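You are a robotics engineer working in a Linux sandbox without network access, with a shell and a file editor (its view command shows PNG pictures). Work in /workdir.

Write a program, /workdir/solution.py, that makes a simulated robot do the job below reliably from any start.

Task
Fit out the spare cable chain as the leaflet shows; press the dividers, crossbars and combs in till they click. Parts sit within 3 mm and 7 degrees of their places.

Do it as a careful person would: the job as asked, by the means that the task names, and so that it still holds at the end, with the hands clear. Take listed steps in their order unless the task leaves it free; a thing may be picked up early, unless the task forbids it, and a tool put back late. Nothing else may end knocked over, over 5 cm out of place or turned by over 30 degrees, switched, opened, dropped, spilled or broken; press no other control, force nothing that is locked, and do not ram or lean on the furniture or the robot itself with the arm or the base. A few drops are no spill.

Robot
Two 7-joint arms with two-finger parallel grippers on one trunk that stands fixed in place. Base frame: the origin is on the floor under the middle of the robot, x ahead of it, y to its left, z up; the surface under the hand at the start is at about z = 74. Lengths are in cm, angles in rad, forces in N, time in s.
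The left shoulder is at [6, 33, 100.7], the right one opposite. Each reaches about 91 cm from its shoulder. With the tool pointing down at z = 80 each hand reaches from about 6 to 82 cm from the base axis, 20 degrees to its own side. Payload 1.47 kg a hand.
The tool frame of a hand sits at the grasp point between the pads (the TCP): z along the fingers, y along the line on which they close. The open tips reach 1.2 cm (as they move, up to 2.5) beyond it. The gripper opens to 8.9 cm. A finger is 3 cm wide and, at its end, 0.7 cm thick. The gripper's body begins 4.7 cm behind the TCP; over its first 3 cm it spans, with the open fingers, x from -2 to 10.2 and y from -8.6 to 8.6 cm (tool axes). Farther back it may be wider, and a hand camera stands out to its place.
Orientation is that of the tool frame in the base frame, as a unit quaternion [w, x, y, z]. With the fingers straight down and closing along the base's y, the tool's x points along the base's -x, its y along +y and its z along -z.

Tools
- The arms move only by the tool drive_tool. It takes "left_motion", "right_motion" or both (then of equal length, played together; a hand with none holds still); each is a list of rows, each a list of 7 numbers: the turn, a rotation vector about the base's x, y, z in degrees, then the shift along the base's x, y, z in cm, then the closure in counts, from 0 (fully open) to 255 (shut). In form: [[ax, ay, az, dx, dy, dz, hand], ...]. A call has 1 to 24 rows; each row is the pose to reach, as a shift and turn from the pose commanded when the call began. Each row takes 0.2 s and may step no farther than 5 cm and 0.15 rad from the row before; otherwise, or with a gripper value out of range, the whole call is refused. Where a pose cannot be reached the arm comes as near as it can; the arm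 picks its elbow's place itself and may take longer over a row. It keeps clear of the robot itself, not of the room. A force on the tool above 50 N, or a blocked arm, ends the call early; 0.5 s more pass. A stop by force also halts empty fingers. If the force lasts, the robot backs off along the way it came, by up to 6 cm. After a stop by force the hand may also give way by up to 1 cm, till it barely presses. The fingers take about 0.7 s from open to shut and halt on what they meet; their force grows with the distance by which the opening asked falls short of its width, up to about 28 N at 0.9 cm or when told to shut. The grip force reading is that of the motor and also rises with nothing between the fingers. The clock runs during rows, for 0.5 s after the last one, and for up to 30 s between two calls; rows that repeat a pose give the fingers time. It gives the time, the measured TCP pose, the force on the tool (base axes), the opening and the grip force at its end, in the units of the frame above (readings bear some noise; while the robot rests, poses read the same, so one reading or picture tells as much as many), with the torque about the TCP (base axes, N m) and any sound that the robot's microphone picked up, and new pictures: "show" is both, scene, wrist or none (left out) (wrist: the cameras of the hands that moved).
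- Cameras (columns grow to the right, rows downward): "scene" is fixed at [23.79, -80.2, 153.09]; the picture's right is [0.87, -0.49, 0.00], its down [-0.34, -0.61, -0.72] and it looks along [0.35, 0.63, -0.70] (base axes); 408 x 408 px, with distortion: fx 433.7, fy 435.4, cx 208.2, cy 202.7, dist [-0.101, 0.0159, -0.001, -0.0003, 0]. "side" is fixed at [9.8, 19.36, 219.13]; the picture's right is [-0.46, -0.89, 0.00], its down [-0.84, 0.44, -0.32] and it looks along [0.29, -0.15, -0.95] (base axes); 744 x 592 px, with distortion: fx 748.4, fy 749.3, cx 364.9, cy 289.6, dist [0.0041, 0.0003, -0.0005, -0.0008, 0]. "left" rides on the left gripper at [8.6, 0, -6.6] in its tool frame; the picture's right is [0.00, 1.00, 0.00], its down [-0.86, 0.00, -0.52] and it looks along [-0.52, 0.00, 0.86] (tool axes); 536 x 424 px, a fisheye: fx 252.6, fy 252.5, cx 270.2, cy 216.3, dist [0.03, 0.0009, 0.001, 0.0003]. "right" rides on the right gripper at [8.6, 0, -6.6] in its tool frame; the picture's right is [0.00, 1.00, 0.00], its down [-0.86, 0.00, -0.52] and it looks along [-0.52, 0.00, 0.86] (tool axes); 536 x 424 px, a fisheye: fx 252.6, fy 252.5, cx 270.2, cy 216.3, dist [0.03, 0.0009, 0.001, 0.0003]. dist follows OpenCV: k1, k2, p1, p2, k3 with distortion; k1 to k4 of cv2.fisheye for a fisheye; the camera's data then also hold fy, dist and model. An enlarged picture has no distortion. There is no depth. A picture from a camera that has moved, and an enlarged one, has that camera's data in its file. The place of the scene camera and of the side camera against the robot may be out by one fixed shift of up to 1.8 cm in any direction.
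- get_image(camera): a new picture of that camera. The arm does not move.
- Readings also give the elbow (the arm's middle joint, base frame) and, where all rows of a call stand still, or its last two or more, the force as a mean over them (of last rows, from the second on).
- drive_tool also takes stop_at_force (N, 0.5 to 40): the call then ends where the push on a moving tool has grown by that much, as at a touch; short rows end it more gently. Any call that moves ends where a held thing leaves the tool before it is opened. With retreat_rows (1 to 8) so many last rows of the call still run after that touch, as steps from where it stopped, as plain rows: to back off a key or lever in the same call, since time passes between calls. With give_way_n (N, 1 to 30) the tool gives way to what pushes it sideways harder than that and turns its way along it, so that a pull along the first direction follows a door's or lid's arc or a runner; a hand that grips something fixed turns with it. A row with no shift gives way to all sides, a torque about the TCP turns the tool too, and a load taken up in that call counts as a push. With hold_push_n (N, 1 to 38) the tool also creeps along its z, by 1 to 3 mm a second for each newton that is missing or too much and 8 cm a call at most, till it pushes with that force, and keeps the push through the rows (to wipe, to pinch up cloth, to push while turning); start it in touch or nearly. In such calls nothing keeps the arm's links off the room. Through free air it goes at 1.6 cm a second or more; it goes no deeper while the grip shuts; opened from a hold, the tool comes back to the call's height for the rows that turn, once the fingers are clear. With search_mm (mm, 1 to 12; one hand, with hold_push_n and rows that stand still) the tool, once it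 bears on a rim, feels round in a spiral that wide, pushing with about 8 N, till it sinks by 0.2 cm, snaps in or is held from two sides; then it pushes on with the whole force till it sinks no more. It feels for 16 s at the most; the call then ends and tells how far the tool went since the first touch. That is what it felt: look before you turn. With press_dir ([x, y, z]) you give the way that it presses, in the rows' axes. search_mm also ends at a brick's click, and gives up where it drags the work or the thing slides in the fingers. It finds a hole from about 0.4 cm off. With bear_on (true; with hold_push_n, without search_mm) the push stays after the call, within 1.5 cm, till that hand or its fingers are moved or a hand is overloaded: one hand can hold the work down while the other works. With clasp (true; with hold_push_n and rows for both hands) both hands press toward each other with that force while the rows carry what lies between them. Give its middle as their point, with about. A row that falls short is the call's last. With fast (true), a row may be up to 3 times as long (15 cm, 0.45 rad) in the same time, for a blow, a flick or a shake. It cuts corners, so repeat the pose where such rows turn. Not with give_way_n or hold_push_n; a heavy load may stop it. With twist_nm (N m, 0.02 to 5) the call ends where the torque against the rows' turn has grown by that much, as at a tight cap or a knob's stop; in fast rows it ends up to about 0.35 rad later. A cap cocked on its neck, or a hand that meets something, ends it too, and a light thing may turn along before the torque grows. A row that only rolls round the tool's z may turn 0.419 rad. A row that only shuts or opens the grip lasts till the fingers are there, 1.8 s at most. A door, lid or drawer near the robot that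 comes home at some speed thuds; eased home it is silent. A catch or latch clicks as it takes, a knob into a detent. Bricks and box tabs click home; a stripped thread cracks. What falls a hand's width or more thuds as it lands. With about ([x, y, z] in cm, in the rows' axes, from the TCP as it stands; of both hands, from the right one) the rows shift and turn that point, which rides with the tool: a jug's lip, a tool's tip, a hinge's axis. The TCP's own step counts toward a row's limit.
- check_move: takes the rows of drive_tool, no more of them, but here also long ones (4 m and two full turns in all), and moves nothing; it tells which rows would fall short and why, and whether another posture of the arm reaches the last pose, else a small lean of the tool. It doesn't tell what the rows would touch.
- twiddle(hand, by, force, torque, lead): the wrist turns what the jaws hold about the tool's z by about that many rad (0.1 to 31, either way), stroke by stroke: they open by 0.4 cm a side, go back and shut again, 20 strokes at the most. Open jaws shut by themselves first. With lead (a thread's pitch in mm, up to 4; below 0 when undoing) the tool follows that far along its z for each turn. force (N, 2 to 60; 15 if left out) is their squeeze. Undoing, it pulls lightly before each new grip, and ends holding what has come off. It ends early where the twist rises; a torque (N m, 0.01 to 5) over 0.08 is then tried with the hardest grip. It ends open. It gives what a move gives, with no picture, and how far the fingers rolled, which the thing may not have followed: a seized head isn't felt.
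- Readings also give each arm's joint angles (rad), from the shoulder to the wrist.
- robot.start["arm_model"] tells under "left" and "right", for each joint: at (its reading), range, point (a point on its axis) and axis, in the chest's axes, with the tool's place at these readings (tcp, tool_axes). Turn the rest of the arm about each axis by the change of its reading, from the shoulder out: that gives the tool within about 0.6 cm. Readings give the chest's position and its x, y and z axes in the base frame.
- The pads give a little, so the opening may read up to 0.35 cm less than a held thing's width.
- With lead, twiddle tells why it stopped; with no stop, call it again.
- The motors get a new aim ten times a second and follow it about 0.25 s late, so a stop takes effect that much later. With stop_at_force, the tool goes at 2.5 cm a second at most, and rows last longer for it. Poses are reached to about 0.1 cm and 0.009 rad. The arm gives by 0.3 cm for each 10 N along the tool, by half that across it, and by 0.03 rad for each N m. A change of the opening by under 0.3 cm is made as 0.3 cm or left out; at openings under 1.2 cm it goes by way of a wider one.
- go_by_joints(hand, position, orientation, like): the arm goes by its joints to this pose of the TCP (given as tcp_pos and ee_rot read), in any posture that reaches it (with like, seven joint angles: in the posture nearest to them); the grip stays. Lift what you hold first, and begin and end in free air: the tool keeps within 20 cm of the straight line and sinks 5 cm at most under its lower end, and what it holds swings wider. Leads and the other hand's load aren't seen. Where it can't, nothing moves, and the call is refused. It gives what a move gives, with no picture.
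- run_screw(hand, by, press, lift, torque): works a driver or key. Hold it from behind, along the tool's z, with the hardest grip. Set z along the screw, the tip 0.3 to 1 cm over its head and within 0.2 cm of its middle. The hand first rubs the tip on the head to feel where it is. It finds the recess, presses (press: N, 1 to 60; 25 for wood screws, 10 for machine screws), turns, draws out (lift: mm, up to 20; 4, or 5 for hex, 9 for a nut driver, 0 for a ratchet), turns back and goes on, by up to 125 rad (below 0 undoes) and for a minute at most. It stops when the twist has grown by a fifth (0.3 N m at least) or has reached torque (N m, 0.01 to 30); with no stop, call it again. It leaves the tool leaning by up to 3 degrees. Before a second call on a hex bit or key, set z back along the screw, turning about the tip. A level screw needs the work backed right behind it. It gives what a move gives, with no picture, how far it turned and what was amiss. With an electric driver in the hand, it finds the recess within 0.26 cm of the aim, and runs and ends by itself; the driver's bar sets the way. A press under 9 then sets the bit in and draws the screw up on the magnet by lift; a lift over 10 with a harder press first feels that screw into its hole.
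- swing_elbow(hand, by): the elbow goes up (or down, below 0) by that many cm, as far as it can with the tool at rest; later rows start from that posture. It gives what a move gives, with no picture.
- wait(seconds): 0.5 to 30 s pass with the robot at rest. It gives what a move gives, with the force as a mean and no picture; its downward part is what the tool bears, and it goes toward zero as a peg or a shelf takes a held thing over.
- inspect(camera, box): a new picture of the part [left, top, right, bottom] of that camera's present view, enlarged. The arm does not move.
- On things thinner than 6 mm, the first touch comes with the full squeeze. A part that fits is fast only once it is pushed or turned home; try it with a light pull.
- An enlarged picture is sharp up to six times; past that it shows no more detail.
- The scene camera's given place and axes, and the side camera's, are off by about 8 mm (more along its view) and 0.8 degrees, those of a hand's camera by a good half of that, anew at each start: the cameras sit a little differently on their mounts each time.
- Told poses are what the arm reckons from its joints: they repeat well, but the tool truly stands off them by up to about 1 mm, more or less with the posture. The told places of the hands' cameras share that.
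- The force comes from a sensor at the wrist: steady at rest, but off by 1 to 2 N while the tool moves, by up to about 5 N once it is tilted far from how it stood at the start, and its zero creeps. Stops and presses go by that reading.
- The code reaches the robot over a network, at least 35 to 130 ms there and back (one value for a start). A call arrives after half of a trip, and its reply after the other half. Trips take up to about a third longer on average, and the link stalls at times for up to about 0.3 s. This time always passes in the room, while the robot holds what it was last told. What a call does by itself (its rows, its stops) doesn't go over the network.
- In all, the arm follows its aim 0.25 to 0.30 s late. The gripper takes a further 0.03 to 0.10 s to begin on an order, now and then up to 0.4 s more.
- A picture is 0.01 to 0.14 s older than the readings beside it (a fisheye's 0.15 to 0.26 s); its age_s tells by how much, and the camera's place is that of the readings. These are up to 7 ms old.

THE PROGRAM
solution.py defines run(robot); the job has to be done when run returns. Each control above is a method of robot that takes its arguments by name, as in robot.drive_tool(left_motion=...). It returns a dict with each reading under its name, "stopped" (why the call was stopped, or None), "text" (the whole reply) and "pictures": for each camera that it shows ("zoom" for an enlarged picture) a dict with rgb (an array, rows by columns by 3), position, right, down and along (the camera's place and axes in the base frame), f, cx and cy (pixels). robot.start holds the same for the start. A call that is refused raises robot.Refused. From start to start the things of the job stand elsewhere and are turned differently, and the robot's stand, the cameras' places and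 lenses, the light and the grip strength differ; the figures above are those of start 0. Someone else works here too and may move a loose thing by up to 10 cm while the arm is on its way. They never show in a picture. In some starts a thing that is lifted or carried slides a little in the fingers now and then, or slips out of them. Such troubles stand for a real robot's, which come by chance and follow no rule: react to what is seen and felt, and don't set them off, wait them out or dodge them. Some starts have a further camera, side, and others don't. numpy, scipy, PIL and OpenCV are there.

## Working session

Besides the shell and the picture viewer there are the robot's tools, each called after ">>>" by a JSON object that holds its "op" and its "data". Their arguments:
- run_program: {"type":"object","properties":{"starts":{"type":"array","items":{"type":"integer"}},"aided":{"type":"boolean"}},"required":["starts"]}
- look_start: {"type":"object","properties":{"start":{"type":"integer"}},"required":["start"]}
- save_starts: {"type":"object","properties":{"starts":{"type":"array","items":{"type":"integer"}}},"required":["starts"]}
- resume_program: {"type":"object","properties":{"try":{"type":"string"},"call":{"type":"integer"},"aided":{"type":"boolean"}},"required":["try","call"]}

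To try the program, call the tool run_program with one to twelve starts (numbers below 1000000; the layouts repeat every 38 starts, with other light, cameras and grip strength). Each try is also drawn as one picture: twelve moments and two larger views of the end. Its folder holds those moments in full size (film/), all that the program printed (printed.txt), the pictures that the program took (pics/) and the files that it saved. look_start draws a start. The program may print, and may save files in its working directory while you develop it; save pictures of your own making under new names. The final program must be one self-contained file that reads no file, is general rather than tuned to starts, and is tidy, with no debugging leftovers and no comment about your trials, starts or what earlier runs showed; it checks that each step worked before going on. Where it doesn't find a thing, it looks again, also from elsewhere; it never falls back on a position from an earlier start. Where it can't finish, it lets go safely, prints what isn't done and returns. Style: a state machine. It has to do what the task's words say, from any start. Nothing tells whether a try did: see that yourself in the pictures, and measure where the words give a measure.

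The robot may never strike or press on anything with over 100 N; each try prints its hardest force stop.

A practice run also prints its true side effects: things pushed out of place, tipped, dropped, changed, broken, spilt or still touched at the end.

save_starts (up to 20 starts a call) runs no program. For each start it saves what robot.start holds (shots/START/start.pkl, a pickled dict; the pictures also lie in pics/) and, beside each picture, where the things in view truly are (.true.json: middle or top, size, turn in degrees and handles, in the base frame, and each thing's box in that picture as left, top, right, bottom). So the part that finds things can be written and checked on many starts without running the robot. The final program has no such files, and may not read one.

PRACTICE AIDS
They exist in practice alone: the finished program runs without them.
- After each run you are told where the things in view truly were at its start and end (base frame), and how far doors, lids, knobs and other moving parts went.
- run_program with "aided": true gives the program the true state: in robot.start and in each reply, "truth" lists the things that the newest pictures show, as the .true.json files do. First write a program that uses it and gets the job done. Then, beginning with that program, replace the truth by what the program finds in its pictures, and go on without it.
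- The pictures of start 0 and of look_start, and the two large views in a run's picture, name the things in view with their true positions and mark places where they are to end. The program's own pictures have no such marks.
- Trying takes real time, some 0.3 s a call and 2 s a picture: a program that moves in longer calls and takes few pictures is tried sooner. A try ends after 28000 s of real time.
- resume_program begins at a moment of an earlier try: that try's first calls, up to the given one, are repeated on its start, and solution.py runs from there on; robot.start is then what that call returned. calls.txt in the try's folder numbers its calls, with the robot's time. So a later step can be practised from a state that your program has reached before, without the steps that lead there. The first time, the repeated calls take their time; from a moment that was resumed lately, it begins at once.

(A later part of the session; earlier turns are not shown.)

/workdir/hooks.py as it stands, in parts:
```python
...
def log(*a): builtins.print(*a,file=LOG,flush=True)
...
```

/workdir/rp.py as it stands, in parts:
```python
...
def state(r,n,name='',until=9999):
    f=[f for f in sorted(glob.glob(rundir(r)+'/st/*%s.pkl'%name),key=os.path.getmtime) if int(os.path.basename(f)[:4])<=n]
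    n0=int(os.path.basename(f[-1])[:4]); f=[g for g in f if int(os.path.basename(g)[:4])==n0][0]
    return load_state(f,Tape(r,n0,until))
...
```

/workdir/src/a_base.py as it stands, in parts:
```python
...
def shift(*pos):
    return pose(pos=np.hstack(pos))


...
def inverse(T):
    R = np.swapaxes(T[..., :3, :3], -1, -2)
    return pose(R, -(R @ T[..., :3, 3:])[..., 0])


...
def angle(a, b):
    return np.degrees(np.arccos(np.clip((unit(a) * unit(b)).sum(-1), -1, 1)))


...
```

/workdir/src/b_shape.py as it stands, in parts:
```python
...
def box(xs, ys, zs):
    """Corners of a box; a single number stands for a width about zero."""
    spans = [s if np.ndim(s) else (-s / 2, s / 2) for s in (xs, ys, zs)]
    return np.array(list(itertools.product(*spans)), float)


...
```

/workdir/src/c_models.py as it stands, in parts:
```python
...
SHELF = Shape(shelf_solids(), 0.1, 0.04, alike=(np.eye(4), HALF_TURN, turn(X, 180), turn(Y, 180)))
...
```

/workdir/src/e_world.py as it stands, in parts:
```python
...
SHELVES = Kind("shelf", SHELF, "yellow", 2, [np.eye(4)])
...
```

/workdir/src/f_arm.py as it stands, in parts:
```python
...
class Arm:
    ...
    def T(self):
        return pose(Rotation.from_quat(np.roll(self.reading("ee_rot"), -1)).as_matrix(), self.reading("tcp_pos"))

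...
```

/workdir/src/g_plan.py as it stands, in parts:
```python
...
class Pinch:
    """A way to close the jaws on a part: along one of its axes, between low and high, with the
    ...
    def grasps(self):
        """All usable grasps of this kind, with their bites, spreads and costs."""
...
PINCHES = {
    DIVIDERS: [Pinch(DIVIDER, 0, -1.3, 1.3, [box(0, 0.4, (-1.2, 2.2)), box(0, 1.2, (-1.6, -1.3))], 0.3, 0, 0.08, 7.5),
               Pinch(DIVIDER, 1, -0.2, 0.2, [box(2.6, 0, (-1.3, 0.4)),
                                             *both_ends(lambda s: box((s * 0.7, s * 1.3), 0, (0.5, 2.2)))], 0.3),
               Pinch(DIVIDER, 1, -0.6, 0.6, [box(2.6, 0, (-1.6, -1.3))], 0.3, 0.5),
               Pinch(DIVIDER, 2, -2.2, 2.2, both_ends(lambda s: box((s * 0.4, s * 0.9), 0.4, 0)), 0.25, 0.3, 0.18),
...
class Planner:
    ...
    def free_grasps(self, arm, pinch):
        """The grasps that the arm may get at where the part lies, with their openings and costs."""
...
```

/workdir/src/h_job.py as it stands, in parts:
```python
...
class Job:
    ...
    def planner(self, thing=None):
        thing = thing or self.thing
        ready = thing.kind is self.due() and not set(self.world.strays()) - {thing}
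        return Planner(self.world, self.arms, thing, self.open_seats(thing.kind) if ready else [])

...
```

```bash
cd /workdir && cat src/f_arm.py; cat t15.py; cat rp.py
```

```text
# ---------------------------------------------------------------------------
# The arms
# ---------------------------------------------------------------------------
class Setback(Exception):
    """A step did not work out; the job has to take stock."""


class Refusal(Setback):
    """The robot would not do a move."""


class Kinematics:
    REST = np.array([0, 0, 0, 1.8, 0, 1.2, 0.0])
    EASE = np.array([0.3, 0.3, 1.0, 0.3, 0.6, 0.3, 0.2])      # how much each joint should stay near its rest
    SPAN = 64.4                                               # from shoulder to wrist, at the most
    YIELD = 1.7 / np.array([1500, 1500, 1000, 1000, 1000, 800, 800])  # rad for each N m

    def __init__(self, model, chest):
        self.at = np.array(model["at"])
        self.low, self.high = np.array(model["range"]).T
        self.points = apply(chest, model["point"])
        self.axes = unit(model["axis"]) @ chest[:3, :3].T
        axes = np.array(model["tool_axes"])
        self.tool = chest @ frame(axes[2], axes[1], model["tcp"])
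        self.skew = np.array([np.cross(np.eye(3), axis) for axis in self.axes])
        self.shoulder = self.points[1]

    def forward(self, q):
        """Tool poses, and points on the joints' axes and these axes, for rows of joint angles."""
        q = (np.atleast_2d(q) - self.at)[..., None, None]
        steps = np.eye(3) + np.sin(q) * self.skew + (1 - np.cos(q)) * (self.skew @ self.skew)
        R, t = np.tile(np.eye(3), (len(q), 1, 1)), np.zeros((len(q), 3))
        points, axes = np.empty((2, len(q), 7, 3))
        for j in range(7):
            points[:, j], axes[:, j] = R @ self.points[j] + t, R @ self.axes[j]
            R = R @ steps[:, j]
            t = points[:, j] - R @ self.points[j]
        return pose(R, t) @ self.tool, points, axes

    def solve(self, goals, q, steps, relax=0.0):
        """Joint angles for the goals, starting from q, and which of them get there."""
        for k in range(steps):
            T, points, axes = self.forward(q)
            turned = Rotation.from_matrix(goals[:, :3, :3] @ T[:, :3, :3].transpose(0, 2, 1)).as_rotvec()
            error = np.c_[(goals - T)[:, :3, 3] / 30, turned]
            Jt = np.concatenate([np.cross(axes, T[:, None, :3, 3] - points) / 30, axes], 2)
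            J = Jt.transpose(0, 2, 1)
            drift = (relax * (k < steps - 8) * self.EASE * (self.REST - q))[..., None]
            step = (drift + Jt @ np.linalg.solve(J @ Jt + 1e-3 * np.eye(6), error[..., None] - J @ drift))[..., 0]
            step /= np.maximum(1, np.abs(step).max(1, keepdims=True) / 0.6)
            q = np.clip(q + step, self.low + 0.08, self.high - 0.08)
        return q, np.linalg.norm(error, axis=1) < 0.003

    def stretch(self, T):
        """How far from the shoulder the wrist has to be at least, with the tool at T."""
        line = T[..., :3, 3] - self.shoulder
        along = (line * T[..., :3, 2]).sum(-1)
        return np.hypot(along - 24.7, np.linalg.norm(np.cross(line, T[..., :3, 2]), axis=-1) - 7.6)

    def postures(self, paths):
        """For each path of tool poses the easiest joint angles to begin it with, and their strain
        (infinite where the path cannot be followed)."""
        seeds = np.array([self.REST + [a, 0.3, 0, 0, 0, 0, b] for a in (-0.5, 0.5) for b in (-2.2, 0, 2.2)])
        paths = np.repeat(paths, len(seeds), 0)
        first, good = self.solve(paths[:, 0], np.tile(seeds, (len(paths) // len(seeds), 1)), 32, 0.3)
        q, strain = first, 0
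        for k in range(paths.shape[1]):
            if k:
                before, (q, there) = q, self.solve(paths[:, k], q, 10)
                good &= there & (np.abs(q - before).max(1) < 1.2)
            good &= self.stretch(paths[:, k]) < self.SPAN
            cramped = np.maximum(0.35 - np.minimum(q - self.low, self.high - q), 0).sum(1)
            strain = np.maximum(strain, 0.3 * (((q - self.REST) * self.EASE) ** 2).sum(1) + 3 * cramped
                                + 0.1 * np.maximum(self.stretch(paths[:, k]) - self.SPAN + 4, 0) ** 2)
        strain = np.where(good, strain, np.inf).reshape(-1, len(seeds))
        return first.reshape(-1, len(seeds), 7)[np.arange(len(strain)), strain.argmin(1)], strain.min(1)

    def give(self, q, force):
        """The turn (rad) and shift (cm) by which the arm gives under a force (N) on the tool."""
        T, points, axes = (value[0] for value in self.forward(q))
        lever = np.cross(axes, T[:3, 3] - points)
        bend = self.YIELD * (lever @ force) / 100
        return np.r_[bend @ axes, bend @ lever]


class Link:
    """The line to the robot, with its latest readings and the clicks and pops heard so far."""

    def __init__(self, robot):
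        self.robot, self.readings = robot, dict(robot.start)
        self.clicks, self.pops, self.settled = 0, 0, True

    def call(self, tool, **arguments):
        try:
            reply = getattr(self.robot, tool)(**arguments)
        except self.robot.Refused as refusal:
            raise Refusal(f"{tool} was refused: {refusal}") from None
        self.readings.update(reply)
        self.settled = tool in ("wait", "inspect")
        heard = " ".join(line for line in reply["text"].splitlines() if line.startswith("heard"))
        self.clicks += heard.count("snap") + heard.count("click")
        self.pops += heard.count("pop")
        return reply

    def settle(self):
        if not self.settled:
            self.call("wait", seconds=0.5)


class Arm:
    def __init__(self, link, hand):
        self.link, self.hand = link, hand
        self.side = 1 if hand == "left" else -1
        start = link.readings
        self.joints = Kinematics(start["arm_model"][hand],
                                 pose(np.transpose(start["chest axes"]), start["chest position"]))
        self.lens = {key: start["pictures"][hand][key] for key in ("f", "cx", "cy")}
        self.frame_size = np.array(start["pictures"][hand]["rgb"].shape[1::-1])
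        self.home = shift(36, 40 * self.side, 100) @ HALF_TURN @ DOWN
        self.aim, self.closure = self.T, 0
        self.mount, self.white = MOUNT, None
        self.load = self.pinch = None       # the part in the hand, and how it is held
        self.hold = self.expected = None    # its pose in the tool's frame: as last seen, and as it was gripped

    def reading(self, name):
        return np.array(self.link.readings[f"{self.hand}_{name}"], float)

    @property
    def T(self):
        return pose(Rotation.from_quat(np.roll(self.reading("ee_rot"), -1)).as_matrix(), self.reading("tcp_pos"))

    @property
    def q(self):
        return self.reading("joint angles")

    @property
    def opening(self):
        return float(self.reading("width"))

    def rows(self, poses):
        turns = Rotation.from_matrix(poses[:, :3, :3] @ self.aim[:3, :3].T).as_rotvec(degrees=True)
        return np.c_[turns, poses[:, :3, 3] - self.aim[:3, 3], [self.closure] * len(poses)].tolist()

    def move(self, goal, step=3.5, **options):
        """Go straight to the goal, at step cm a row. Tells why the move was stopped, if it was."""
        start = self.aim
        length, degrees = gap(start, goal)
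        count = int(max(length / step, degrees / 7.5)) + 1
        poses = blend(start, goal, np.arange(1, count + 1) / count)
        for k in range(0, count, 24):
            reply = self.link.call("drive_tool", **{f"{self.hand}_motion": self.rows(poses[k:k + 24])}, **options)
            self.aim = poses[k:k + 24][-1]
            if "left the tool" in (reply["stopped"] or ""):
                raise Setback(f"the {self.hand} hand has lost what it held")
            if reply["stopped"]:
                line = (goal - start)[:3, 3]
                self.aim = blend(start, goal, (self.T - start)[:3, 3] @ line / (line @ line)) if length > 0.1 else self.T
                return reply["stopped"]
        return None

    def glide(self, goal, step=3.5):
        """Go straight to the goal through free air."""
        for _ in range(2):
            length, degrees = gap(self.aim, self.T)
            if length > 0.09 or degrees > 0.7:
                self.aim = self.T
            stopped = self.move(goal, step)
            length, degrees = gap(goal, self.T)
            if stopped:
                raise Setback(f"the {self.hand} arm was stopped: {stopped}")
            if length < 0.12 and degrees < 1:
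                return
        if length > 0.4 or degrees > 2.5:
            raise Setback(f"the {self.hand} arm fell {length:.1f} cm and {degrees:.0f} degrees short")

    def touch_down(self, goal, spare):
        """Go gently towards the goal, and back by spare if the fingers meet something. Tells whether they did."""
        met = self.move(goal, 0.1, stop_at_force=3)
        if met and spare > 0.03:
            self.aim = self.T
            self.move(self.aim @ shift(0, 0, -spare))
        return bool(met)

    def swing(self, goal, q):
        """Go to the goal by the joints."""
        turned = Rotation.from_matrix(goal[:3, :3]).as_quat()
        reply = self.link.call("go_by_joints", hand=self.hand, position=goal[:3, 3].tolist(),
                               orientation=np.roll(turned, 1).tolist(), like=q.tolist())
        self.aim = goal if gap(goal, self.T)[0] < 0.15 else self.T
        if reply["stopped"]:
            raise Setback(f"the {self.hand} arm was stopped: {reply['stopped']}")

    def bear(self, force):
        """Move the aim so that the tool, which rests on something, bears on it straight down with that
        force. Tells why the move was stopped, if it was."""
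        give = 0.85 * self.joints.give(self.q, force * Z - self.reading("force"))
        return self.move(pose(twist(-give)[:3, :3] @ self.aim[:3, :3], self.aim[:3, 3] - give[3:]))

    def jaws(self, opening):
        self.closure = int(np.clip(round((OPEN - opening) / PER_COUNT), 0, 255)) if opening > 0 else 255
        self.link.call("drive_tool", **{f"{self.hand}_motion": self.rows(np.array([self.aim] * 2))})

    def holds(self, pinch):
        return abs(self.opening - pinch.width) < min(0.35, 0.6 * pinch.width)

    def grip(self, thing, pinch, hold):
        """Shut the jaws on a part, which should then sit at hold in the tool's frame."""
        wide = self.opening
        self.jaws(0)
        if not self.holds(pinch):
            missed = self.opening
            self.jaws(wide)
            raise Setback(f"the jaws shut to {missed:.1f} cm on the {thing.kind.name}, not to {pinch.width:.1f}")
        self.load, self.pinch, self.hold, self.expected = thing, pinch, hold, hold

    def release(self, by):
        self.jaws(self.opening + by)
        self.load = self.pinch = self.hold = None

    def measure(self):
        """Find from a picture how the part sits between the pads."""
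        shape, pinch = self.load.shape, self.pinch
        if not self.holds(pinch):
            raise Setback(f"the {self.load.kind.name} has slipped")
        view = self.zoom((self.T @ self.hold)[:3, 3], shape.radius + 1.0)
        view = View(view.rgb, view.f, view.centre, self.mount, gripper(np.eye(4), pinch.width - 0.1), self.white)
        fit = pinch.see(view, self.expected, self.load.kind.colour)
        if fit.score < 0.4:
            raise Setback(f"the {self.load.kind.name} is not seen in the hand")
        self.hold = face_up(shape, fit.T, [view])
        if apart(shape, self.hold, self.expected) > 0.3:
            self.expected = self.hold

    def picture(self, box_):
        self.link.settle()
        picture = self.link.call("inspect", camera=self.hand, box=[int(edge) for edge in box_])["pictures"]["zoom"]
        blockers = gripper(self.T, self.opening) + ([(self.load.shape, self.T @ self.hold)] if self.load else [])
        return View(picture["rgb"], picture["f"], (picture["cx"], picture["cy"]), self.T @ self.mount, blockers,
                    self.white)

    def zoom(self, point, radius):
        """An enlarged picture of what lies within radius of the point."""
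        local = apply(inverse(self.T @ self.mount), point)
        off_axis = np.radians(angle(local, Z))
        middle = [self.lens["cx"], self.lens["cy"]] + unit(local[:2]) * self.lens["f"] * off_axis * (1 + 0.03 * off_axis ** 2)
        half = np.clip(self.lens["f"] * np.arctan(radius / np.linalg.norm(local)), 40, 190)
        middle = np.clip(middle, half + 1, self.frame_size - half - 1)
        return self.picture([*(middle - half), *(middle + half)])

    def calibrate(self):
        """Find the camera's mount from how the fingers look to it, against the bare table."""
        views, openings = [], []
        for opening, boxes in ((2.6, [(200, 240, 340, 380)]), (5.7, [(180, 215, 360, 395)]),
                               (OPEN, [(120, 250, 250, 380), (290, 250, 420, 380)])):
            self.jaws(opening)
            for box_ in boxes:
                view = self.picture(box_)
                views.append(View(view.rgb, view.f, view.centre, MOUNT))
                openings.append(self.opening)
        mount = calibrate(views, openings)
        if mount is not None:
            self.mount = mount
        return mount is not None
# relocate + plan offline on cached views
exec(open('rp.py').read()); ims=[]
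for a in sys.argv[1:]:
    r,n=a.split(':'); job=state(r,int(n),'locate'); t=job.thing; t.misses=[]; t.jams=[]; t.setbacks=0
    job.world.relocate(t,next(job.look_at((5,)))); FITS.clear()
    log(r,n,t.kind.name,apply(inverse(job.world.chain),t.place),t.place,'tilt',angle(t.T[:3,2],Z))
    P=job.planner(); P.pick(); d=P.nudge()
    if d:
        tips=apply(d[2],fingers(0).corners); log('   tips z',tips[:,2].min()-TABLE,'y axis',d[2][:3,1],'z axis',d[2][:3,2])
        ims.append(nudgeview(job,d,t.shape.radius*2.5)); t.T=P.relief.settled(t.shape,d[5][None])[0]; job.planner().pick()
if ims: mont(ims,'v/a.png',min(3,len(ims)))
# replay helper: exec(open('rp.py').read()); job=replay(run,call,until)
OFFLINE=True
exec(open('/workdir/dv.py').read()); exec(compile(open('/workdir/hooks.py').read(),'hooks.py','exec')); hook_states()
class Done(BaseException): pass
def rundir(r): return sorted(glob.glob('/workdir/runs/%03d_start%s'%(int(str(r).split('_')[0]),str(r).split('_')[1]+'' if '_' in str(r) else '*')))[0]
def tape(r):
    out=[]
    with open(rundir(r)+'/tape.pkl','rb') as f:
        try:
            while True: out.append(pickle.load(f))
        except EOFError: pass
    return out
def unpackr(r): return {**r,'pictures':{k:{**p,'rgb':cv2.imdecode(p['rgb'],1)} for k,p in r['pictures'].items()}}
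class Tape:
    class Refused(Exception): pass
    def __init__(s,r,n,until): s.t=[e for e in tape(r) if e[0]>n or (e[0]==n and isinstance(e[2],str))]; s.until=until; s.last=None
    def __getattr__(s,tool):
        def f(**a):
            if not s.t or s.t[0][0]>s.until: raise Done('end of tape')
            if tool=='drive_tool' and s.t[0][1]!=tool and s.last: return {**s.last,'stopped':None,'text':''}
            while tool!='drive_tool' and s.t[0][1]=='drive_tool' and len(s.t)>1: s.t.pop(0)
            n,t,r=s.t.pop(0); NCALL[0]=n-(not isinstance(r,str)); s.last=r
            if t!=tool: raise Done('diverged at %d: %s instead of %s'%(n,tool,t))
            if isinstance(r,str): raise s.Refused(r)
            return unpackr(r)
        return f
def state(r,n,name='',until=9999):
    f=[f for f in sorted(glob.glob(rundir(r)+'/st/*%s.pkl'%name),key=os.path.getmtime) if int(os.path.basename(f)[:4])<=n]
    n0=int(os.path.basename(f[-1])[:4]); f=[g for g in f if int(os.path.basename(g)[:4])==n0][0]
    return load_state(f,Tape(r,n0,until))
def replay(r,n,until,name=''):
    job=state(r,n,name,until)
    try: job.run()
    except Done as e: log(e)
    return job
def showfits(fits=None,size=420,cols=4,gamma=.6,out='v/a.png'):
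    ims=[]
    for n,name,f in FITS if fits is None else fits:
        for k,v in enumerate(f.views):
            im=overlay(v,[(f.shapes[k] if isinstance(f.shapes,list) else f.shapes,f.T)],gamma,size/v.size.max()); cv2.putText(im,'%d %s %.2f'%(n,name,f.score),(2,14),0,.5,(255,0,255),1); ims.append(im[:size,:size])
    mont(ims,out,min(cols,len(ims)))
def topview(W,centre,r=14,extra=(),px=420):
    R=W.relief(); u,v=((np.array(centre[:2])-AREA[0])/R.CELL).astype(int); n=int(r/R.CELL)
    H=np.pad(R.heights,n,constant_values=73)[v:v+2*n,u:u+2*n]; im=cv2.applyColorMap(np.clip((H-73.5)*60,0,255).astype(np.uint8),cv2.COLORMAP_VIRIDIS); im=cv2.resize(im,(px,px),interpolation=cv2.INTER_NEAREST)
    for pts,col in extra:
        q=((pts[:,:2]-np.array(centre[:2])+r)*px/2/r).astype(np.int32); cv2.polylines(im,[cv2.convexHull(q)],True,col,1)
    return np.ascontiguousarray(im[::-1])
def nudgeview(job,d,r=14):
    t=job.thing; tp=probes(0)[0][0]
    return topview(job.world,t.place,r,[(apply(d[2],tp),(0,0,255)),(apply(d[3],tp),(0,128,255))]+[(apply(d[5],s),(255,255,255)) for s in t.shape.solids])
```

```bash
cd /workdir && cat ed.py; ls runs/036_start69*/st | tail -22; ls runs/036_start67*/st | tail -22; ls runs/029_start49*/st | tail -8
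```

```text
def sub(f,a,b):
    import glob
    f=f if '.' in f else glob.glob('/workdir/src/%s_*.py'%f)[0]
    s=open(f).read(); assert s.count(a)==1,(f,s.count(a),a); open(f,'w').write(s.replace(a,b))
def between(f,a,b,new):
    import glob
    f=f if '.' in f else glob.glob('/workdir/src/%s_*.py'%f)[0]
    s=open(f).read(); assert s.count(a)==1,(f,s.count(a),a); i=s.index(a); j=s.index(b,i+1) if b else len(s); open(f,'w').write(s[:i]+new+s[j:])
0704_decide.pkl
0704_locate.pkl
0704_recover.pkl
0711_decide.pkl
0711_locate.pkl
0711_recover.pkl
0718_choose.pkl
0718_decide.pkl
0718_locate.pkl
0718_recover.pkl
0725_decide.pkl
0725_locate.pkl
0725_recover.pkl
0732_decide.pkl
0732_recover.pkl
0732_survey.pkl
0781_choose.pkl
0781_locate.pkl
0790_decide.pkl
0790_finish.pkl
0790_locate.pkl
0790_recover.pkl
0764_locate.pkl
0764_recover.pkl
0772_choose.pkl
0772_decide.pkl
0772_locate.pkl
0772_recover.pkl
0779_decide.pkl
0779_locate.pkl
0779_recover.pkl
0786_choose.pkl
0786_decide.pkl
0786_locate.pkl
0786_recover.pkl
0793_decide.pkl
0793_recover.pkl
0793_survey.pkl
0842_choose.pkl
0842_locate.pkl
0851_choose.pkl
0851_decide.pkl
0851_finish.pkl
0851_recover.pkl
0764_recover.pkl
0764_survey.pkl
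0813_choose.pkl
0813_locate.pkl
0821_choose.pkl
0821_decide.pkl
0821_finish.pkl
0821_recover.pkl
```

```bash
cd /workdir && cat src/d_view.py | head -400; cat src/b_shape.py
```

```text
# ---------------------------------------------------------------------------
# Pictures, and finding a shape's pose in them
# ---------------------------------------------------------------------------
EDGE_BINS = 12
COLOURS = {     # tests on log(red / green), log(blue / green) and green, each against the table's
    "blue": lambda r, b, g: (b > 0.4) & (b > -0.75 * r),
    "orange": lambda r, b, g: r > 0.43,
    "yellow": lambda r, b, g: (b < -0.7) & (r < 0.35),
    "wood": lambda r, b, g: (r > 0.13) & (r < 0.36) & (b < -0.19) & (b > -0.55),
    "grey": lambda r, b, g: (b - r > 0.05) & (b - r < 0.22) & (g > 0.36) & (g < 0.92),
    "black": lambda r, b, g: (g < 0.36) & (np.abs(b - r) < 0.3),
}


def sample(image, pixels):
    pixels = pixels.astype(np.float32)
    return cv2.remap(image, pixels[..., 0], pixels[..., 1], cv2.INTER_LINEAR, borderMode=cv2.BORDER_REPLICATE)


def table_colour(pictures):
    pixels = np.vstack([rgb[::8, ::8].reshape(-1, 3) for rgb in pictures]).astype(float)
    bright = pixels[pixels[:, 1] >= np.median(pixels[:, 1])]
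    clear = bright[bright.max(1) <= max(250, np.percentile(bright.max(1), 10))]
    return np.median(clear / clear[:, 1:2], axis=0) * np.median(bright[:, 1])


class View:
    """An enlarged (hence undistorted) picture, the pose T of its camera, the known bodies, as
    (shape, pose) pairs, that hide parts of it, and the colour that the table has in it."""

    def __init__(self, rgb, f, centre, T, blockers=(), white=None):
        self.rgb, self.f, self.centre, self.T = rgb, f, np.array(centre, float), T
        self.blockers, self.white = list(blockers), white
        self.size = np.array(rgb.shape[1::-1])

    @property
    def eye(self):
        return self.T[:3, 3]

    def local(self, points):
        return (points - self.eye) @ self.T[:3, :3]

    def project(self, points):
        p = self.local(points)
        return self.f * p[..., :2] / np.maximum(p[..., 2:], 1e-3) + self.centre

    def scale(self, point):
        """Pixels per cm at that point."""
        return self.f / max(self.local(point)[2], 1.0)

    def on_plane(self, pixels, height):
        xy = (np.asarray(pixels, float) - self.centre) / self.f
        rays = np.concatenate([xy, np.ones_like(xy[..., :1])], -1) @ self.T[:3, :3].T
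        return self.eye + rays * (height - self.eye[2]) / np.minimum(rays[..., 2:], -1e-3)

    def holds(self, pixels, border=3):
        return ((pixels > border) & (pixels < self.size - 1 - border)).all(-1)

    def cut(self, point, radius, scale, blockers=()):
        """The part of the view round a point, at no more than scale pixels per cm, with further blockers."""
        middle, half = self.project(point), radius * self.scale(point)
        low, high = (np.clip(middle + s * half, 0, self.size).astype(int) for s in (-1, 1))
        ratio = min(1.0, scale / self.scale(point))
        if (high - low).min() * ratio < 12:
            return None
        return self.window(low, high, ratio, blockers)

    def window(self, low, high, ratio, blockers=()):
        rgb = self.rgb[low[1]:high[1], low[0]:high[0]]
        if ratio < 1:
            rgb = cv2.resize(rgb, None, fx=ratio, fy=ratio, interpolation=cv2.INTER_AREA)
        return View(rgb, self.f * ratio, (self.centre - low + 0.5) * ratio - 0.5, self.T,
                    [*self.blockers, *blockers], self.white)

    def reduced(self, ratio, blockers=()):
        return self.window(np.zeros(2, int), self.size, ratio, blockers)

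    @cached_property
    def hues(self):
        rgb = cv2.GaussianBlur(self.rgb.astype(np.float32), (0, 0), 1.0) / self.white.astype(np.float32)
        red, green, blue = np.moveaxis(np.log(rgb + 0.02), 2, 0)
        return red - green, blue - green, rgb[..., 1]

    def tint(self, colour):
        """Where the picture has that colour. The blurred rim of a blue thing does not count as grey."""
        mask = COLOURS[colour](*self.hues).astype(np.float32)
        return mask * (1 - cv2.dilate(self.tint("blue"), np.ones((7, 7), np.uint8))) if colour == "grey" else mask

    @cached_property
    def tone(self):
        return np.sqrt(self.rgb.astype(np.float32) + 4)

    @cached_property
    def nearness(self):
        """For each pixel one over the depth of the nearest blocker."""
        canvas = np.zeros(self.size[::-1], np.float32)
        for shape, T in self.blockers:
            T = inverse(self.T) @ T
            for corners, faces in zip(shape.solids, shape.faces):
                p = corners @ T[:3, :3].T + T[:3, 3]
                if p[:, 2].min() < 0.5:
                    continue
                pixels = self.f * p[:, :2] / p[:, 2:] + self.centre
                if (pixels.max(0) < 0).any() or (pixels.min(0) > self.size).any():
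                    continue
                normals = faces[:, :3] @ T[:3, :3].T
                offsets = faces[:, 3] - normals @ T[:3, 3]
                n = -normals[offsets > 1e-3] / offsets[offsets > 1e-3, None]
                paint(canvas, pixels, np.c_[n[:, :2] / self.f, n[:, 2] - n[:, :2] @ self.centre / self.f])
        return canvas

    def shows(self, points, slack=0.2):
        """Which points lie in the picture with no blocker in front of them."""
        pixels = self.project(points)
        u, v = np.moveaxis(np.clip(pixels + 0.5, 0, self.size - 1).astype(int), -1, 0)
        return self.holds(pixels) & (self.nearness[v, u] * (self.local(points)[..., 2] - slack) < 1)

    @cached_property
    def edge_maps(self):
        """For each direction of the normal, the distance (pixels) to the nearest such edge."""
        smooth = cv2.GaussianBlur(self.tone, (0, 0), 0.8)
        gx, gy = (cv2.Sobel(smooth, cv2.CV_32F, *order, scale=1 / 8) for order in ((1, 0), (0, 1)))
        xx, yy, xy = (gx * gx).sum(2), (gy * gy).sum(2), (gx * gy).sum(2)
        size, normal = np.sqrt(xx + yy), np.arctan2(2 * xy, xx - yy) / 2
        limit = 1000 * max(0.12, 3 * np.percentile(size, 30))
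        dx, dy = ((1000 * size * f(normal)).astype(np.int16) for f in (np.cos, np.sin))
        edge = cv2.Canny(dx, dy, 0.7 * limit, 1.3 * limit, L2gradient=True) > 0
        maps = []
        for k in range(EDGE_BINS):
            like = np.cos(2 * (normal - np.pi * k / EDGE_BINS)) > np.cos(2 * np.radians(20))
            maps.append(cv2.distanceTransform((~(edge & like)).astype(np.uint8), cv2.DIST_L2, 3))
        return np.minimum(maps, 200)


def edge_jacobian(f, R, points, local, normals):
    """How edge points (body frame; local: camera frame) move along their image normals as the
    body, turned by R against the camera, twists in its own frame."""
    depth = local[..., 2:]
    g = np.concatenate([normals, -(normals * local[..., :2]).sum(-1, keepdims=True) / depth], -1)
    g = (g * (f / depth)) @ R
    return np.concatenate([np.cross(points, g), g], -1)


def match(shape, poses, views, tolerance, tints, spread=None):
    """The merit of each of many poses: how well the shape's edges meet the pictures' edges, to
    within tolerance (cm), and how well it covers its colour. With spread, also the poses after
    one step toward these edges."""
    edges, faces = shape.aspects
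    merit, H, g = 0, 0, 0
    for view, tint in zip(views, tints):
        T = (inverse(view.T) @ poses).astype(np.float32)
        R, Rt, t = T[:, :3, :3], T[:, :3, :3].transpose(0, 2, 1), T[:, None, :3, 3]
        aspect = (-(t @ R)[:, 0] @ SIGHTS.T.astype(np.float32)).argmax(1)
        width, height = map(int, view.size)

        def cells(u, v):
            return np.clip(v, 0, height - 1).astype(np.int32) * width + np.clip(u, 0, width - 1).astype(np.int32)

        def place(points):
            local = points @ Rt + t
            u, v = (float(view.f) * local[..., k] / local[..., 2] + float(view.centre[k] + 0.5) for k in (0, 1))
            shown = (u > 1) & (v > 1) & (u < width - 1) & (v < height - 1)
            return local, u, v, shown & (view.nearness.take(cells(u, v)) * (local[..., 2] - 0.3) < 1)

        points = edges[aspect, :, 0]
        local, u, v, shown = place(points)
        along = edges[aspect, :, 1] @ Rt
        line = along[..., :2] * local[..., 2:] - local[..., :2] * along[..., 2:]
        normal = np.arctan2(-line[..., 0], line[..., 1])
        layer = np.round(normal * (EDGE_BINS / np.pi)).astype(np.int32) % EDGE_BINS * (width * height)
        miss = view.edge_maps.take(layer + cells(u, v))
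        reach = np.maximum(tolerance * float(view.f) / t[..., 2], 1.2)
        hit = 1 / (1 + (miss / reach) ** 2)
        merit = merit + np.where(shown, hit, 0.45).mean(1)
        if tint is not None:
            _, fu, fv, open_to_view = place(faces[aspect])
            merit = merit + 0.5 * (np.where(open_to_view, tint.take(cells(fu, fv)), 0.6).mean(1) - 1)
        if spread is not None:
            nu, nv = np.cos(normal), np.sin(normal)
            ahead, behind = (view.edge_maps.take(layer + cells(u + s * nu, v + s * nv)) for s in (1, -1))
            J = edge_jacobian(float(view.f), R, points, local, np.stack([nu, nv], -1))
            weighted = (J * (shown * hit ** 2 / reach ** 2)[..., None]).transpose(0, 2, 1)
            H, g = H + weighted @ J, g + weighted @ (miss * np.clip((behind - ahead) / 2, -1, 1))[..., None]
    if spread is None:
        return merit / len(views)
    step = np.linalg.solve(H + np.diag(0.5 / np.square(spread)), g)[..., 0]
    return merit / len(views), poses @ twist(1.3 * step)


def search(shape, guesses, views, spread, tints=None, keep=150, best=4, coarse=1.0):
    """The few unlike poses that match the views best, starting from many guesses; coarse scales
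    the tolerances."""
    tints = tints or [None] * len(views)
    if len(guesses) > keep:
        merit = np.concatenate([match(shape, guesses[k:k + 1000], views, 0.25 * coarse, tints)
                                for k in range(0, len(guesses), 1000)])
        guesses = guesses[np.argsort(-merit)[:keep]]
    for k, tolerance in enumerate((0.3, 0.3, 0.25, 0.2, 0.15, 0.15, 0.1, 0.1, 0.07, 0.07)):
        merit, guesses = match(shape, guesses, views, tolerance * coarse, tints, spread)
        if k in (4, 7):
            guesses = guesses[np.argsort(-merit)[:max(12, len(guesses) // 2)]]
    found = []
    for T in guesses[np.argsort(-match(shape, guesses, views, 0.06 * coarse, tints))]:
        if len(found) < best and all(apart(shape, T, other) > 0.2 * coarse for other in found):
            found.append(T)
    return found


def apart(shape, A, B):
    """How far the corners of a part lie apart in two poses, or in poses that look alike."""
    return np.linalg.norm(apply(A, shape.corners) - apply(B @ shape.alike, shape.corners), axis=2).max(1).min()


def colour_merit(shape, T, view, tint):
    """The share of the shape's outline that is filled with its colour, less the share of its rim that is."""
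    inside = np.zeros(view.size[::-1], np.uint8)
    for corners in shape.solids:
        pixels = np.clip(view.project(apply(T, corners)), -1e4, 1e4)
        cv2.fillConvexPoly(inside, cv2.convexHull(np.round(pixels * 16).astype(np.int32)), 1, shift=4)
    free = view.nearness * (view.local(T[:3, 3])[2] - 0.6) < 1
    core = cv2.erode(inside, np.ones((3, 3), np.uint8)) > 0
    rim = cv2.dilate(inside, np.ones((9, 9), np.uint8)) > cv2.dilate(inside, np.ones((3, 3), np.uint8))
    filled, spilt = (tint[part & free].sum() / max((part & free).sum(), 20) for part in (core, rim))
    return filled - spilt


def face_up(shape, T, views):
    """The pose T; for a crossbar turned over if the face that the views show is ridged where it
    should be plain, or plain where its lugs should be."""
    votes = []
    for view, end in itertools.product(views if shape is CROSSBAR else (), (-1, 1)):
        sight = unit(apply(inverse(T), view.eye) - [0, 4.65 * end, 0.35])
        spots = np.meshgrid(np.linspace(-0.5, 0.5, 7), end * np.arange(3.6, 5.5, 0.05), 0.7 * (sight[2] > 0))
        spots = apply(T, np.stack(spots, -1)[:, :, 0])
        if abs(sight[2]) > 0.45 and view.shows(spots, 1.2).all():
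            shade = np.log(sample(view.tone[..., 2], view.project(spots)).mean(1))
            ridged = np.abs(ndimage.gaussian_filter1d(shade, 1.5, order=2, mode="nearest")).max() > 0.008
            votes.append(ridged == (sight[2] > 0))
    return T @ shift(0, 0, 0.7) @ turn(Y, 180) if sum(votes) > len(votes) / 2 else T


def belief(T, spread, axes=np.eye(4)):
    """A prior on a pose: T, with six deviations that are given along some other frame's axes."""
    turned = np.kron(np.eye(2), axes[:3, :3].T @ T[:3, :3])
    return T, turned.T @ np.diag(1 / np.square(spread)) @ turned


def find_edges(view, pixels, normals, reach):
    """For each pixel the offset, along its normal, of the likeliest edge, and its strength."""
    step = max(0.5, reach / 12)
    along = np.arange(-np.ceil((reach + 3) / step), np.ceil((reach + 3) / step) + 1) * step
    tangents = normals[:, ::-1] * [1, -1]
    line = pixels[:, None] + normals[:, None] * along[:, None]
    profile = sum(sample(view.tone, line + tangents[:, None] * s) for s in (-1.6, 0, 1.6)) / 3
    sigma = max(0.9, 0.8 * step)
    slope = np.linalg.norm(ndimage.gaussian_filter1d(profile, sigma / step, axis=1, order=1), axis=2)
    slope *= sigma / step
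    left, mid, right = slope[:, :-2], slope[:, 1:-1], slope[:, 2:]
    near = np.exp(-0.5 * (along[1:-1] / (0.6 * reach)) ** 2) * (np.abs(along[1:-1]) <= reach)
    merit = (mid > left) * (mid >= right) * near * mid / (mid + 0.4)
    k, rows = merit.argmax(1), np.arange(len(pixels))
    left, mid, right = left[rows, k], mid[rows, k], right[rows, k]
    offset = along[k + 1] + step * 0.5 * (left - right) / np.minimum(left - 2 * mid + right, -1e-6)
    found = merit[rows, k] > 0
    return np.where(found, offset, 0), np.where(found, mid, 0)


def edge_samples(shape, T, view, limit=400):
    """Edge points (body frame) that the view should show, their image normals, and which are outlines."""
    def choose(points):
        shown = np.flatnonzero(view.shows(apply(T, points)))
        return shown[evenly(len(shown), limit)]

    points, tangents, _, outline = shape.seen_edges(apply(inverse(T), view.eye), choose)
    line = view.project(apply(T, points + 0.01 * tangents)) - view.project(apply(T, points))
    return points, unit(line)[:, ::-1] * [1, -1], outline


def best_shift(shape, T, views, spread, step):
    """T, shifted within about twice the spread (base axes) to where its edges meet most of the views' edges."""
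    grid = np.stack(np.meshgrid(*[step * np.arange(-n, n + 1) for n in np.round(2 * np.array(spread) / step)]), -1)
    grid = grid.reshape(-1, 1, 3)
    merit, total = np.zeros(len(grid)), 20
    for view in views:
        points, normals, _ = edge_samples(shape, T, view, 200)
        if len(points):
            layer = np.round(np.arctan2(normals[:, 1], normals[:, 0]) * EDGE_BINS / np.pi).astype(int) % EDGE_BINS
            points = apply(T, points)
            u, v = np.moveaxis(np.clip(view.project(points + grid) + 0.5, 0, view.size - 1).astype(int), -1, 0)
            reach = max(1.0, 0.6 * step * view.scale(points.mean(0)))
            merit += (1 / (1 + (view.edge_maps[layer, v, u] / reach) ** 2)).sum(1)
            total += len(points)
    return shift(grid[np.argmax(merit / total - 0.01 * ((grid[:, 0] / spread) ** 2).sum(1)), 0]) @ T


class Fit:
    """A body's pose T, the share of its edges that the pictures confirm, and the number of edge points seen."""

    def __init__(self, T, score, count):
        self.T, self.score, self.count = T, score, count


def fit_edges(shapes, T, views, reaches, prior, play=0.0):
    """Refine a pose on the views. shapes: the body, or one for each view; reaches: search widths
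    (cm) of the rounds; prior: a belief; play: how far (cm) each view may sit off its place."""
    shapes = shapes if isinstance(shapes, list) else [shapes] * len(views)
    centre, firmness = prior
    n = 6 + 2 * len(views)
    slide = np.zeros((len(views), 2))
    for k, reach in enumerate(reaches):
        if k < 2:
            samples = [edge_samples(shape, T, view) for shape, view in zip(shapes, views)]
        seen = []
        for view, (points, normals, outline), moved in zip(views, samples, slide):
            if len(points) < 8:
                seen.append(None)
                continue
            scale = view.scale(apply(T, points).mean(0))
            pixels = view.project(apply(T, points)) + moved
            width = max(2.0, reach * scale)
            offset, strength = find_edges(view, pixels, normals, width)
            seen.append((pixels + normals * offset[:, None], strength, scale, width))
        for _ in range(3):
            H, g = np.zeros((n, n)), np.zeros(n)
            good = total = 0
            for j, (view, (points, normals, outline), data) in enumerate(zip(views, samples, seen)):
                own = slice(6 + 2 * j, 8 + 2 * j)
                stiffness = 1 / (play * data[2] + 1e-3) ** 2 if data else 1.0
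                H[own, own] += stiffness * np.eye(2)
                g[own] -= stiffness * slide[j]
                if not data:
                    continue
                target, strength, scale, width = data
                world, worth = apply(T, points), np.where(outline, 1, 0.4)
                miss = ((target - view.project(world) - slide[j]) * normals).sum(1)
                J = np.zeros((len(miss), n))
                J[:, :6] = edge_jacobian(view.f, view.T[:3, :3].T @ T[:3, :3], points, view.local(world), normals)
                J[:, own] = normals
                sigma = 0.3 * width
                w = worth * (strength / (strength + 0.25) / (1 + (miss / sigma) ** 2) / (2 * sigma)) ** 2
                w *= min(1.0, 60 / worth.sum())
                H += J.T @ (J * w[:, None])
                g += J.T @ (w * miss)
                hit = np.exp(-0.5 * (miss / max(0.8, 0.03 * scale)) ** 2) * np.minimum(strength / 0.15, 1)
                good, total = good + hit @ worth, total + worth.sum()
            H[:6, :6] += firmness
            g[:6] -= firmness @ untwist(inverse(centre) @ T)
            step = np.linalg.solve(H, g)
            T = T @ twist(step[:6])
            slide += step[6:].reshape(-1, 2)
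    return Fit(T, good / max(total, 30), total)


def calibrate(views, openings):
    """The true mount of a hand's camera, from views of its fingers at several openings, or None."""
    shapes = [finger_tips(opening) for opening in openings]
    grid = np.stack(np.meshgrid(*[np.arange(-1.5, 1.51, 0.12)] * 3), -1).reshape(-1, 3)
    contrast = np.zeros(len(grid))
    for view, shape in zip(views, shapes):
        points, _, across, outline = shape.seen_edges(view.eye)
        rim = np.flatnonzero(outline & (points[:, 2] > -1))
        grey = view.rgb.mean(2)
        dark = cv2.GaussianBlur((grey < 0.45 * np.percentile(grey, 85)).astype(np.float32), (0, 0), 4)
        for k in rim[evenly(len(rim), 40)]:
            inside, outside = (sample(dark, view.project(points[k] + s * across[k] + grid[None])) for s in (-0.1, 0.1))
            contrast += (inside - outside)[0]
    fit = fit_edges(shapes, shift(grid[contrast.argmax()]), views, (0.15, 0.1, 0.06, 0.04, 0.03, 0.02, 0.02),
                    belief(np.eye(4), [0.03] * 3 + [2.0] * 3))
    return inverse(fit.T) @ MOUNT if fit.score > 0.4 else None


# ---------------------------------------------------------------------------
# Shapes: unions of convex solids
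# ---------------------------------------------------------------------------
def box(xs, ys, zs):
    """Corners of a box; a single number stands for a width about zero."""
    spans = [s if np.ndim(s) else (-s / 2, s / 2) for s in (xs, ys, zs)]
    return np.array(list(itertools.product(*spans)), float)


def prism(outline, axis, span):
    return np.array([np.insert(p, axis, s) for p in np.array(outline, float) for s in span])


def faces_of(corners):
    planes = ConvexHull(corners).equations
    return planes[np.unique(np.round(planes, 5) + 0.0, axis=0, return_index=True)[1]]


def sphere_points(count):
    k = np.arange(count) + 0.5
    z, turned = 1 - 2 * k / count, np.pi * (1 + 5 ** 0.5) * k
    return np.c_[np.sqrt(1 - z * z) * np.cos(turned), np.sqrt(1 - z * z) * np.sin(turned), z]


SIGHTS = sphere_points(200)


class Shape:
    """A rigid body. spacing: the distance of the sample points on its edges; rounding: their radius;
    alike: the turns that leave it as it was."""

    def __init__(self, solids, spacing=0.15, rounding=0.0, faces=None, alike=(np.eye(4), HALF_TURN)):
        self.solids, self.spacing, self.rounding, self.alike = solids, spacing, rounding, np.array(alike)
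        self.faces = faces or [faces_of(s) for s in solids]
        self.planes = np.vstack(self.faces)
        self.first = np.cumsum([0] + [len(f) for f in self.faces[:-1]])
        self.corners = np.vstack(solids)
        self.radius = np.linalg.norm(self.corners, axis=1).max()

    @staticmethod
    def joined(members, spacing=0.15):
        """One shape of several (shape, pose) pairs."""
        return Shape([apply(T, s) for shape, T in members for s in shape.solids], spacing,
                     faces=[f @ inverse(T) for shape, T in members for f in shape.faces])

    @cached_property
    def middle(self):
        """The centre of mass, roughly."""
        return np.average([s.mean(0) for s in self.solids], 0, [ConvexHull(s).volume for s in self.solids])

    def distance(self, points):
        """A lower bound of the signed distance to the body."""
        d = self.planes[:, :3] @ np.asarray(points).T + self.planes[:, 3:]
        return np.maximum.reduceat(d, self.first).min(0)

    def hides(self, eye, points, slack=0.03):
        """Which points the body hides from the eye (all in the body's frame)."""
        line = points - eye
        length = np.linalg.norm(line, axis=1)
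        start = (self.planes[:, :3] @ eye + self.planes[:, 3] + 0.005)[:, None].astype(np.float32)
        rate = (self.planes[:, :3] @ (line / length[:, None]).T).astype(np.float32)
        rate[np.abs(rate) < 1e-9] = 1e-9
        cross = -start / rate
        enter = np.maximum.reduceat(np.where(rate < 0, cross, 0), self.first)
        leave = np.minimum.reduceat(np.where(rate > 0, cross, np.inf), self.first)
        return ((enter < leave) & (enter < length - slack)).any(0)

    @cached_property
    def edges(self):
        """Rows of point, tangent and the two faces' normals along the body's outer edges."""
        rows = []
        for corners, faces in zip(self.solids, self.faces):
            on = np.abs(corners @ faces[:, :3].T + faces[:, 3]) < 1e-5
            for i, j in np.argwhere(np.triu(on.T.astype(int) @ on, 1) >= 2):
                ends = corners[on[:, i] & on[:, j]]
                line = ends[-1] - ends[0]
                count = max(1, round(np.linalg.norm(line) / self.spacing))
                rows += [(ends[0] + line * (k + 0.5) / count, unit(line), faces[i, :3], faces[j, :3])
                         for k in range(count)]
        rows = np.array(rows)
        outer = [self.distance(rows[:, 0] + 0.004 * (u * rows[:, 2] + v * rows[:, 3])) > -1e-4
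                 for u, v in ((1, 1), (1, -0.5), (-0.5, 1))]
        return rows[np.all(outer, axis=0)]

    @lru_cache(maxsize=64)
    def skin(self, spacing):
        """Points on the body's surface, no farther apart than about spacing."""
        points = [self.corners]
        for corners, faces in zip(self.solids, self.faces):
            for face in faces:
                rim = corners[np.abs(corners @ face[:3] + face[3]) < 1e-5]
                local = frame(face[:3], rim[1] - rim[0], rim[0])
                flat = apply(inverse(local), rim)
                axes = [np.linspace(a, b, int(np.ceil((b - a) / spacing - 1e-6)) + 1)
                        for a, b in zip(flat.min(0)[:2], flat.max(0)[:2])]
                grid = apply(local, np.stack(np.meshgrid(*axes, [0.0]), -1).reshape(-1, 3))
                points.append(grid[(grid @ faces[:, :3].T + faces[:, 3]).max(1) < 1e-4])
        points = np.vstack(points)
        points = points[np.unique(np.round(points * 2 / spacing), axis=0, return_index=True)[1]]
        return points[self.distance(points) > -1e-3]

    def seen_edges(self, eye, choose=None):
        """Points, tangents and outward directions of the edges that the eye sees, and which of
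        them are outlines. choose picks among the points before the hidden ones are sorted out."""
        point, tangent, side_a, side_b = self.edges.transpose(1, 0, 2)
        sight = unit(eye - point)
        a, b = (sight * side_a).sum(1) > 0, (sight * side_b).sum(1) > 0
        sharp = (side_a * side_b).sum(1) < 0.85
        seen = np.flatnonzero(((a != b) | (a & sharp)) & (np.abs((sight * tangent).sum(1)) < 0.96))
        if choose:
            seen = seen[choose(point[seen])]
        seen = seen[~self.hides(eye, point[seen])]
        outline = (a != b)[seen]
        middle = unit(side_a[seen] + side_b[seen])
        across = unit(np.cross(tangent[seen], sight[seen]))
        across *= np.sign((across * middle).sum(1, keepdims=True) + 1e-9)
        inset = self.rounding * sharp[seen, None] * (np.where(outline[:, None], across, middle) - 2 ** 0.5 * middle)
        return point[seen] + inset, tangent[seen], across, outline

    @cached_property
    def aspects(self):
        """For each of the SIGHTS a few seen edge points with their tangents, and points on the seen faces."""
        skin = self.skin(self.radius / 12)
        edges, faces = [], []
        for sight in SIGHTS:
            points, tangents, _, outline = self.seen_edges((28 + self.radius) * sight, lambda p: evenly(len(p), 240))
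            weight = np.cumsum(np.where(outline, 1, 0.4) * np.linalg.norm(np.cross(tangents, sight), axis=1))
            chosen = np.searchsorted(weight, (np.arange(56) + 0.5) / 56 * weight[-1])
            edges.append(np.stack([points[chosen], tangents[chosen]], 1))
            faces.append(skin[np.random.default_rng(len(faces)).choice(len(skin), 24)] * 0.92)
        return np.array(edges, np.float32), np.array(faces, np.float32)


def evenly(count, limit):
    return np.linspace(0, count - 1, min(count, limit)).astype(int)


def paint(canvas, corners, slopes):
    """Raise the canvas, inside the hull of the corners (pixels), to the least of the affine slopes."""
    low = np.maximum(np.floor(corners.min(0)).astype(int), 0)
    high = np.minimum(np.ceil(corners.max(0)).astype(int) + 1, canvas.shape[::-1])
    if (high <= low).any() or not len(slopes):
        return
    mask = np.zeros((high - low)[::-1], np.uint8)
    cv2.fillConvexPoly(mask, cv2.convexHull(np.round((corners - low) * 16).astype(np.int32)), 1, shift=4)
    u, v = (np.arange(a, b, dtype=np.float32) for a, b in zip(low, high))
    a, b, c = slopes.astype(np.float32).T[:, :, None, None]
    part = canvas[low[1]:high[1], low[0]:high[0]]
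    np.maximum(part, (a * u + (b * v[:, None] + c)).min(0), out=part, where=mask > 0)
```

```bash
cd /workdir && cat > t21.py <<'EOF'
# shelf in gap experiments
exec(open('rp.py').read())
for a in sys.argv[1:]:
    r,n=a.split(':'); job=state(r,int(n),'decide'); t=job.thing; t.misses=[]; t.jams=[]; t.setbacks=0
    L=inverse(job.world.chain)@t.T
    log(r,n,t.kind.name,L[:3,3],'y axis',L[:3,1],'tilt',angle(t.T[:3,2],Z),t.place)
    for sp,step,turning in ((0.25,0.3,15),(0.08,0.15,7.5),(0.05,0.1,5)):
        p=Pinch(SHELF, 1, -2.6, 2.6, [box(1.0, 0, 0.4)], step,0,sp,turning); PINCHES[SHELVES][1]=p
        P=job.planner()
        for dx in (0,-L[0,3]):
            T0=t.T.copy(); t.T=job.world.chain@shift(dx,0,0)@L
            for arm in job.arms:
                g,b,f,e,o=P.free_grasps(arm,p)
                k=np.argsort(f+e)[:3]
                log('  ',sp,len(p.grasps[0]),'dx %.1f'%dx,arm.hand,len(g),[(round(b[i],2),round(f[i],1),round(e[i],1),round(angle((t.T@g[i])[:3,2],-Z))) for i in k])
            t.T=T0
EOF
python t21.py 036_69:790 036_67:851 029_49:821
```

```text
036_69 790 shelf [ 2.39 -9.17  0.59] y axis [-1.    0.09 -0.  ] tilt 1.8858504347713525 [58.84  0.8  74.58]
   0.25 3708 dx 0.0 left 0 []
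   0.25 3708 dx 0.0 right 0 []
   0.25 3708 dx -2.4 left 0 []
   0.25 3708 dx -2.4 right 0 []
   0.08 22272 dx 0.0 left 0 []
   0.08 22272 dx 0.0 right 0 []
   0.08 22272 dx -2.4 left 0 []
   0.08 22272 dx -2.4 right 0 []
   0.05 50112 dx 0.0 left 0 []
   0.05 50112 dx 0.0 right 0 []
   0.05 50112 dx -2.4 left 0 []
   0.05 50112 dx -2.4 right 0 []
036_67 851 shelf [ 0.06 -9.24  0.6 ] y axis [-0.99  0.14 -0.  ] tilt 0.018563954476289536 [56.65  0.69 74.59]
   0.25 3708 dx 0.0 left 0 []
   0.25 3708 dx 0.0 right 0 []
   0.25 3708 dx -0.1 left 0 []
   0.25 3708 dx -0.1 right 0 []
   0.08 22272 dx 0.0 left 0 []
   0.08 22272 dx 0.0 right 0 []
   0.08 22272 dx -0.1 left 0 []
   0.08 22272 dx -0.1 right 0 []
   0.05 50112 dx 0.0 left 0 []
   0.05 50112 dx 0.0 right 0 []
   0.05 50112 dx -0.1 left 0 []
   0.05 50112 dx -0.1 right 0 []
029_49 821 shelf [  1.98 -13.2    1.15] y axis [-0.99  0.12  0.01] tilt 0.8147688991846642 [58.22  1.82 75.13]
   0.25 3708 dx 0.0 left 0 []
   0.25 3708 dx 0.0 right 0 []
   0.25 3708 dx -2.0 left 0 []
   0.25 3708 dx -2.0 right 0 []
   0.08 22272 dx 0.0 left 0 []
   0.08 22272 dx 0.0 right 0 []
   0.08 22272 dx -2.0 left 0 []
   0.08 22272 dx -2.0 right 0 []
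   0.05 50112 dx 0.0 left 0 []
   0.05 50112 dx 0.0 right 0 []
   0.05 50112 dx -2.0 left 0 []
   0.05 50112 dx -2.0 right 0 []
```

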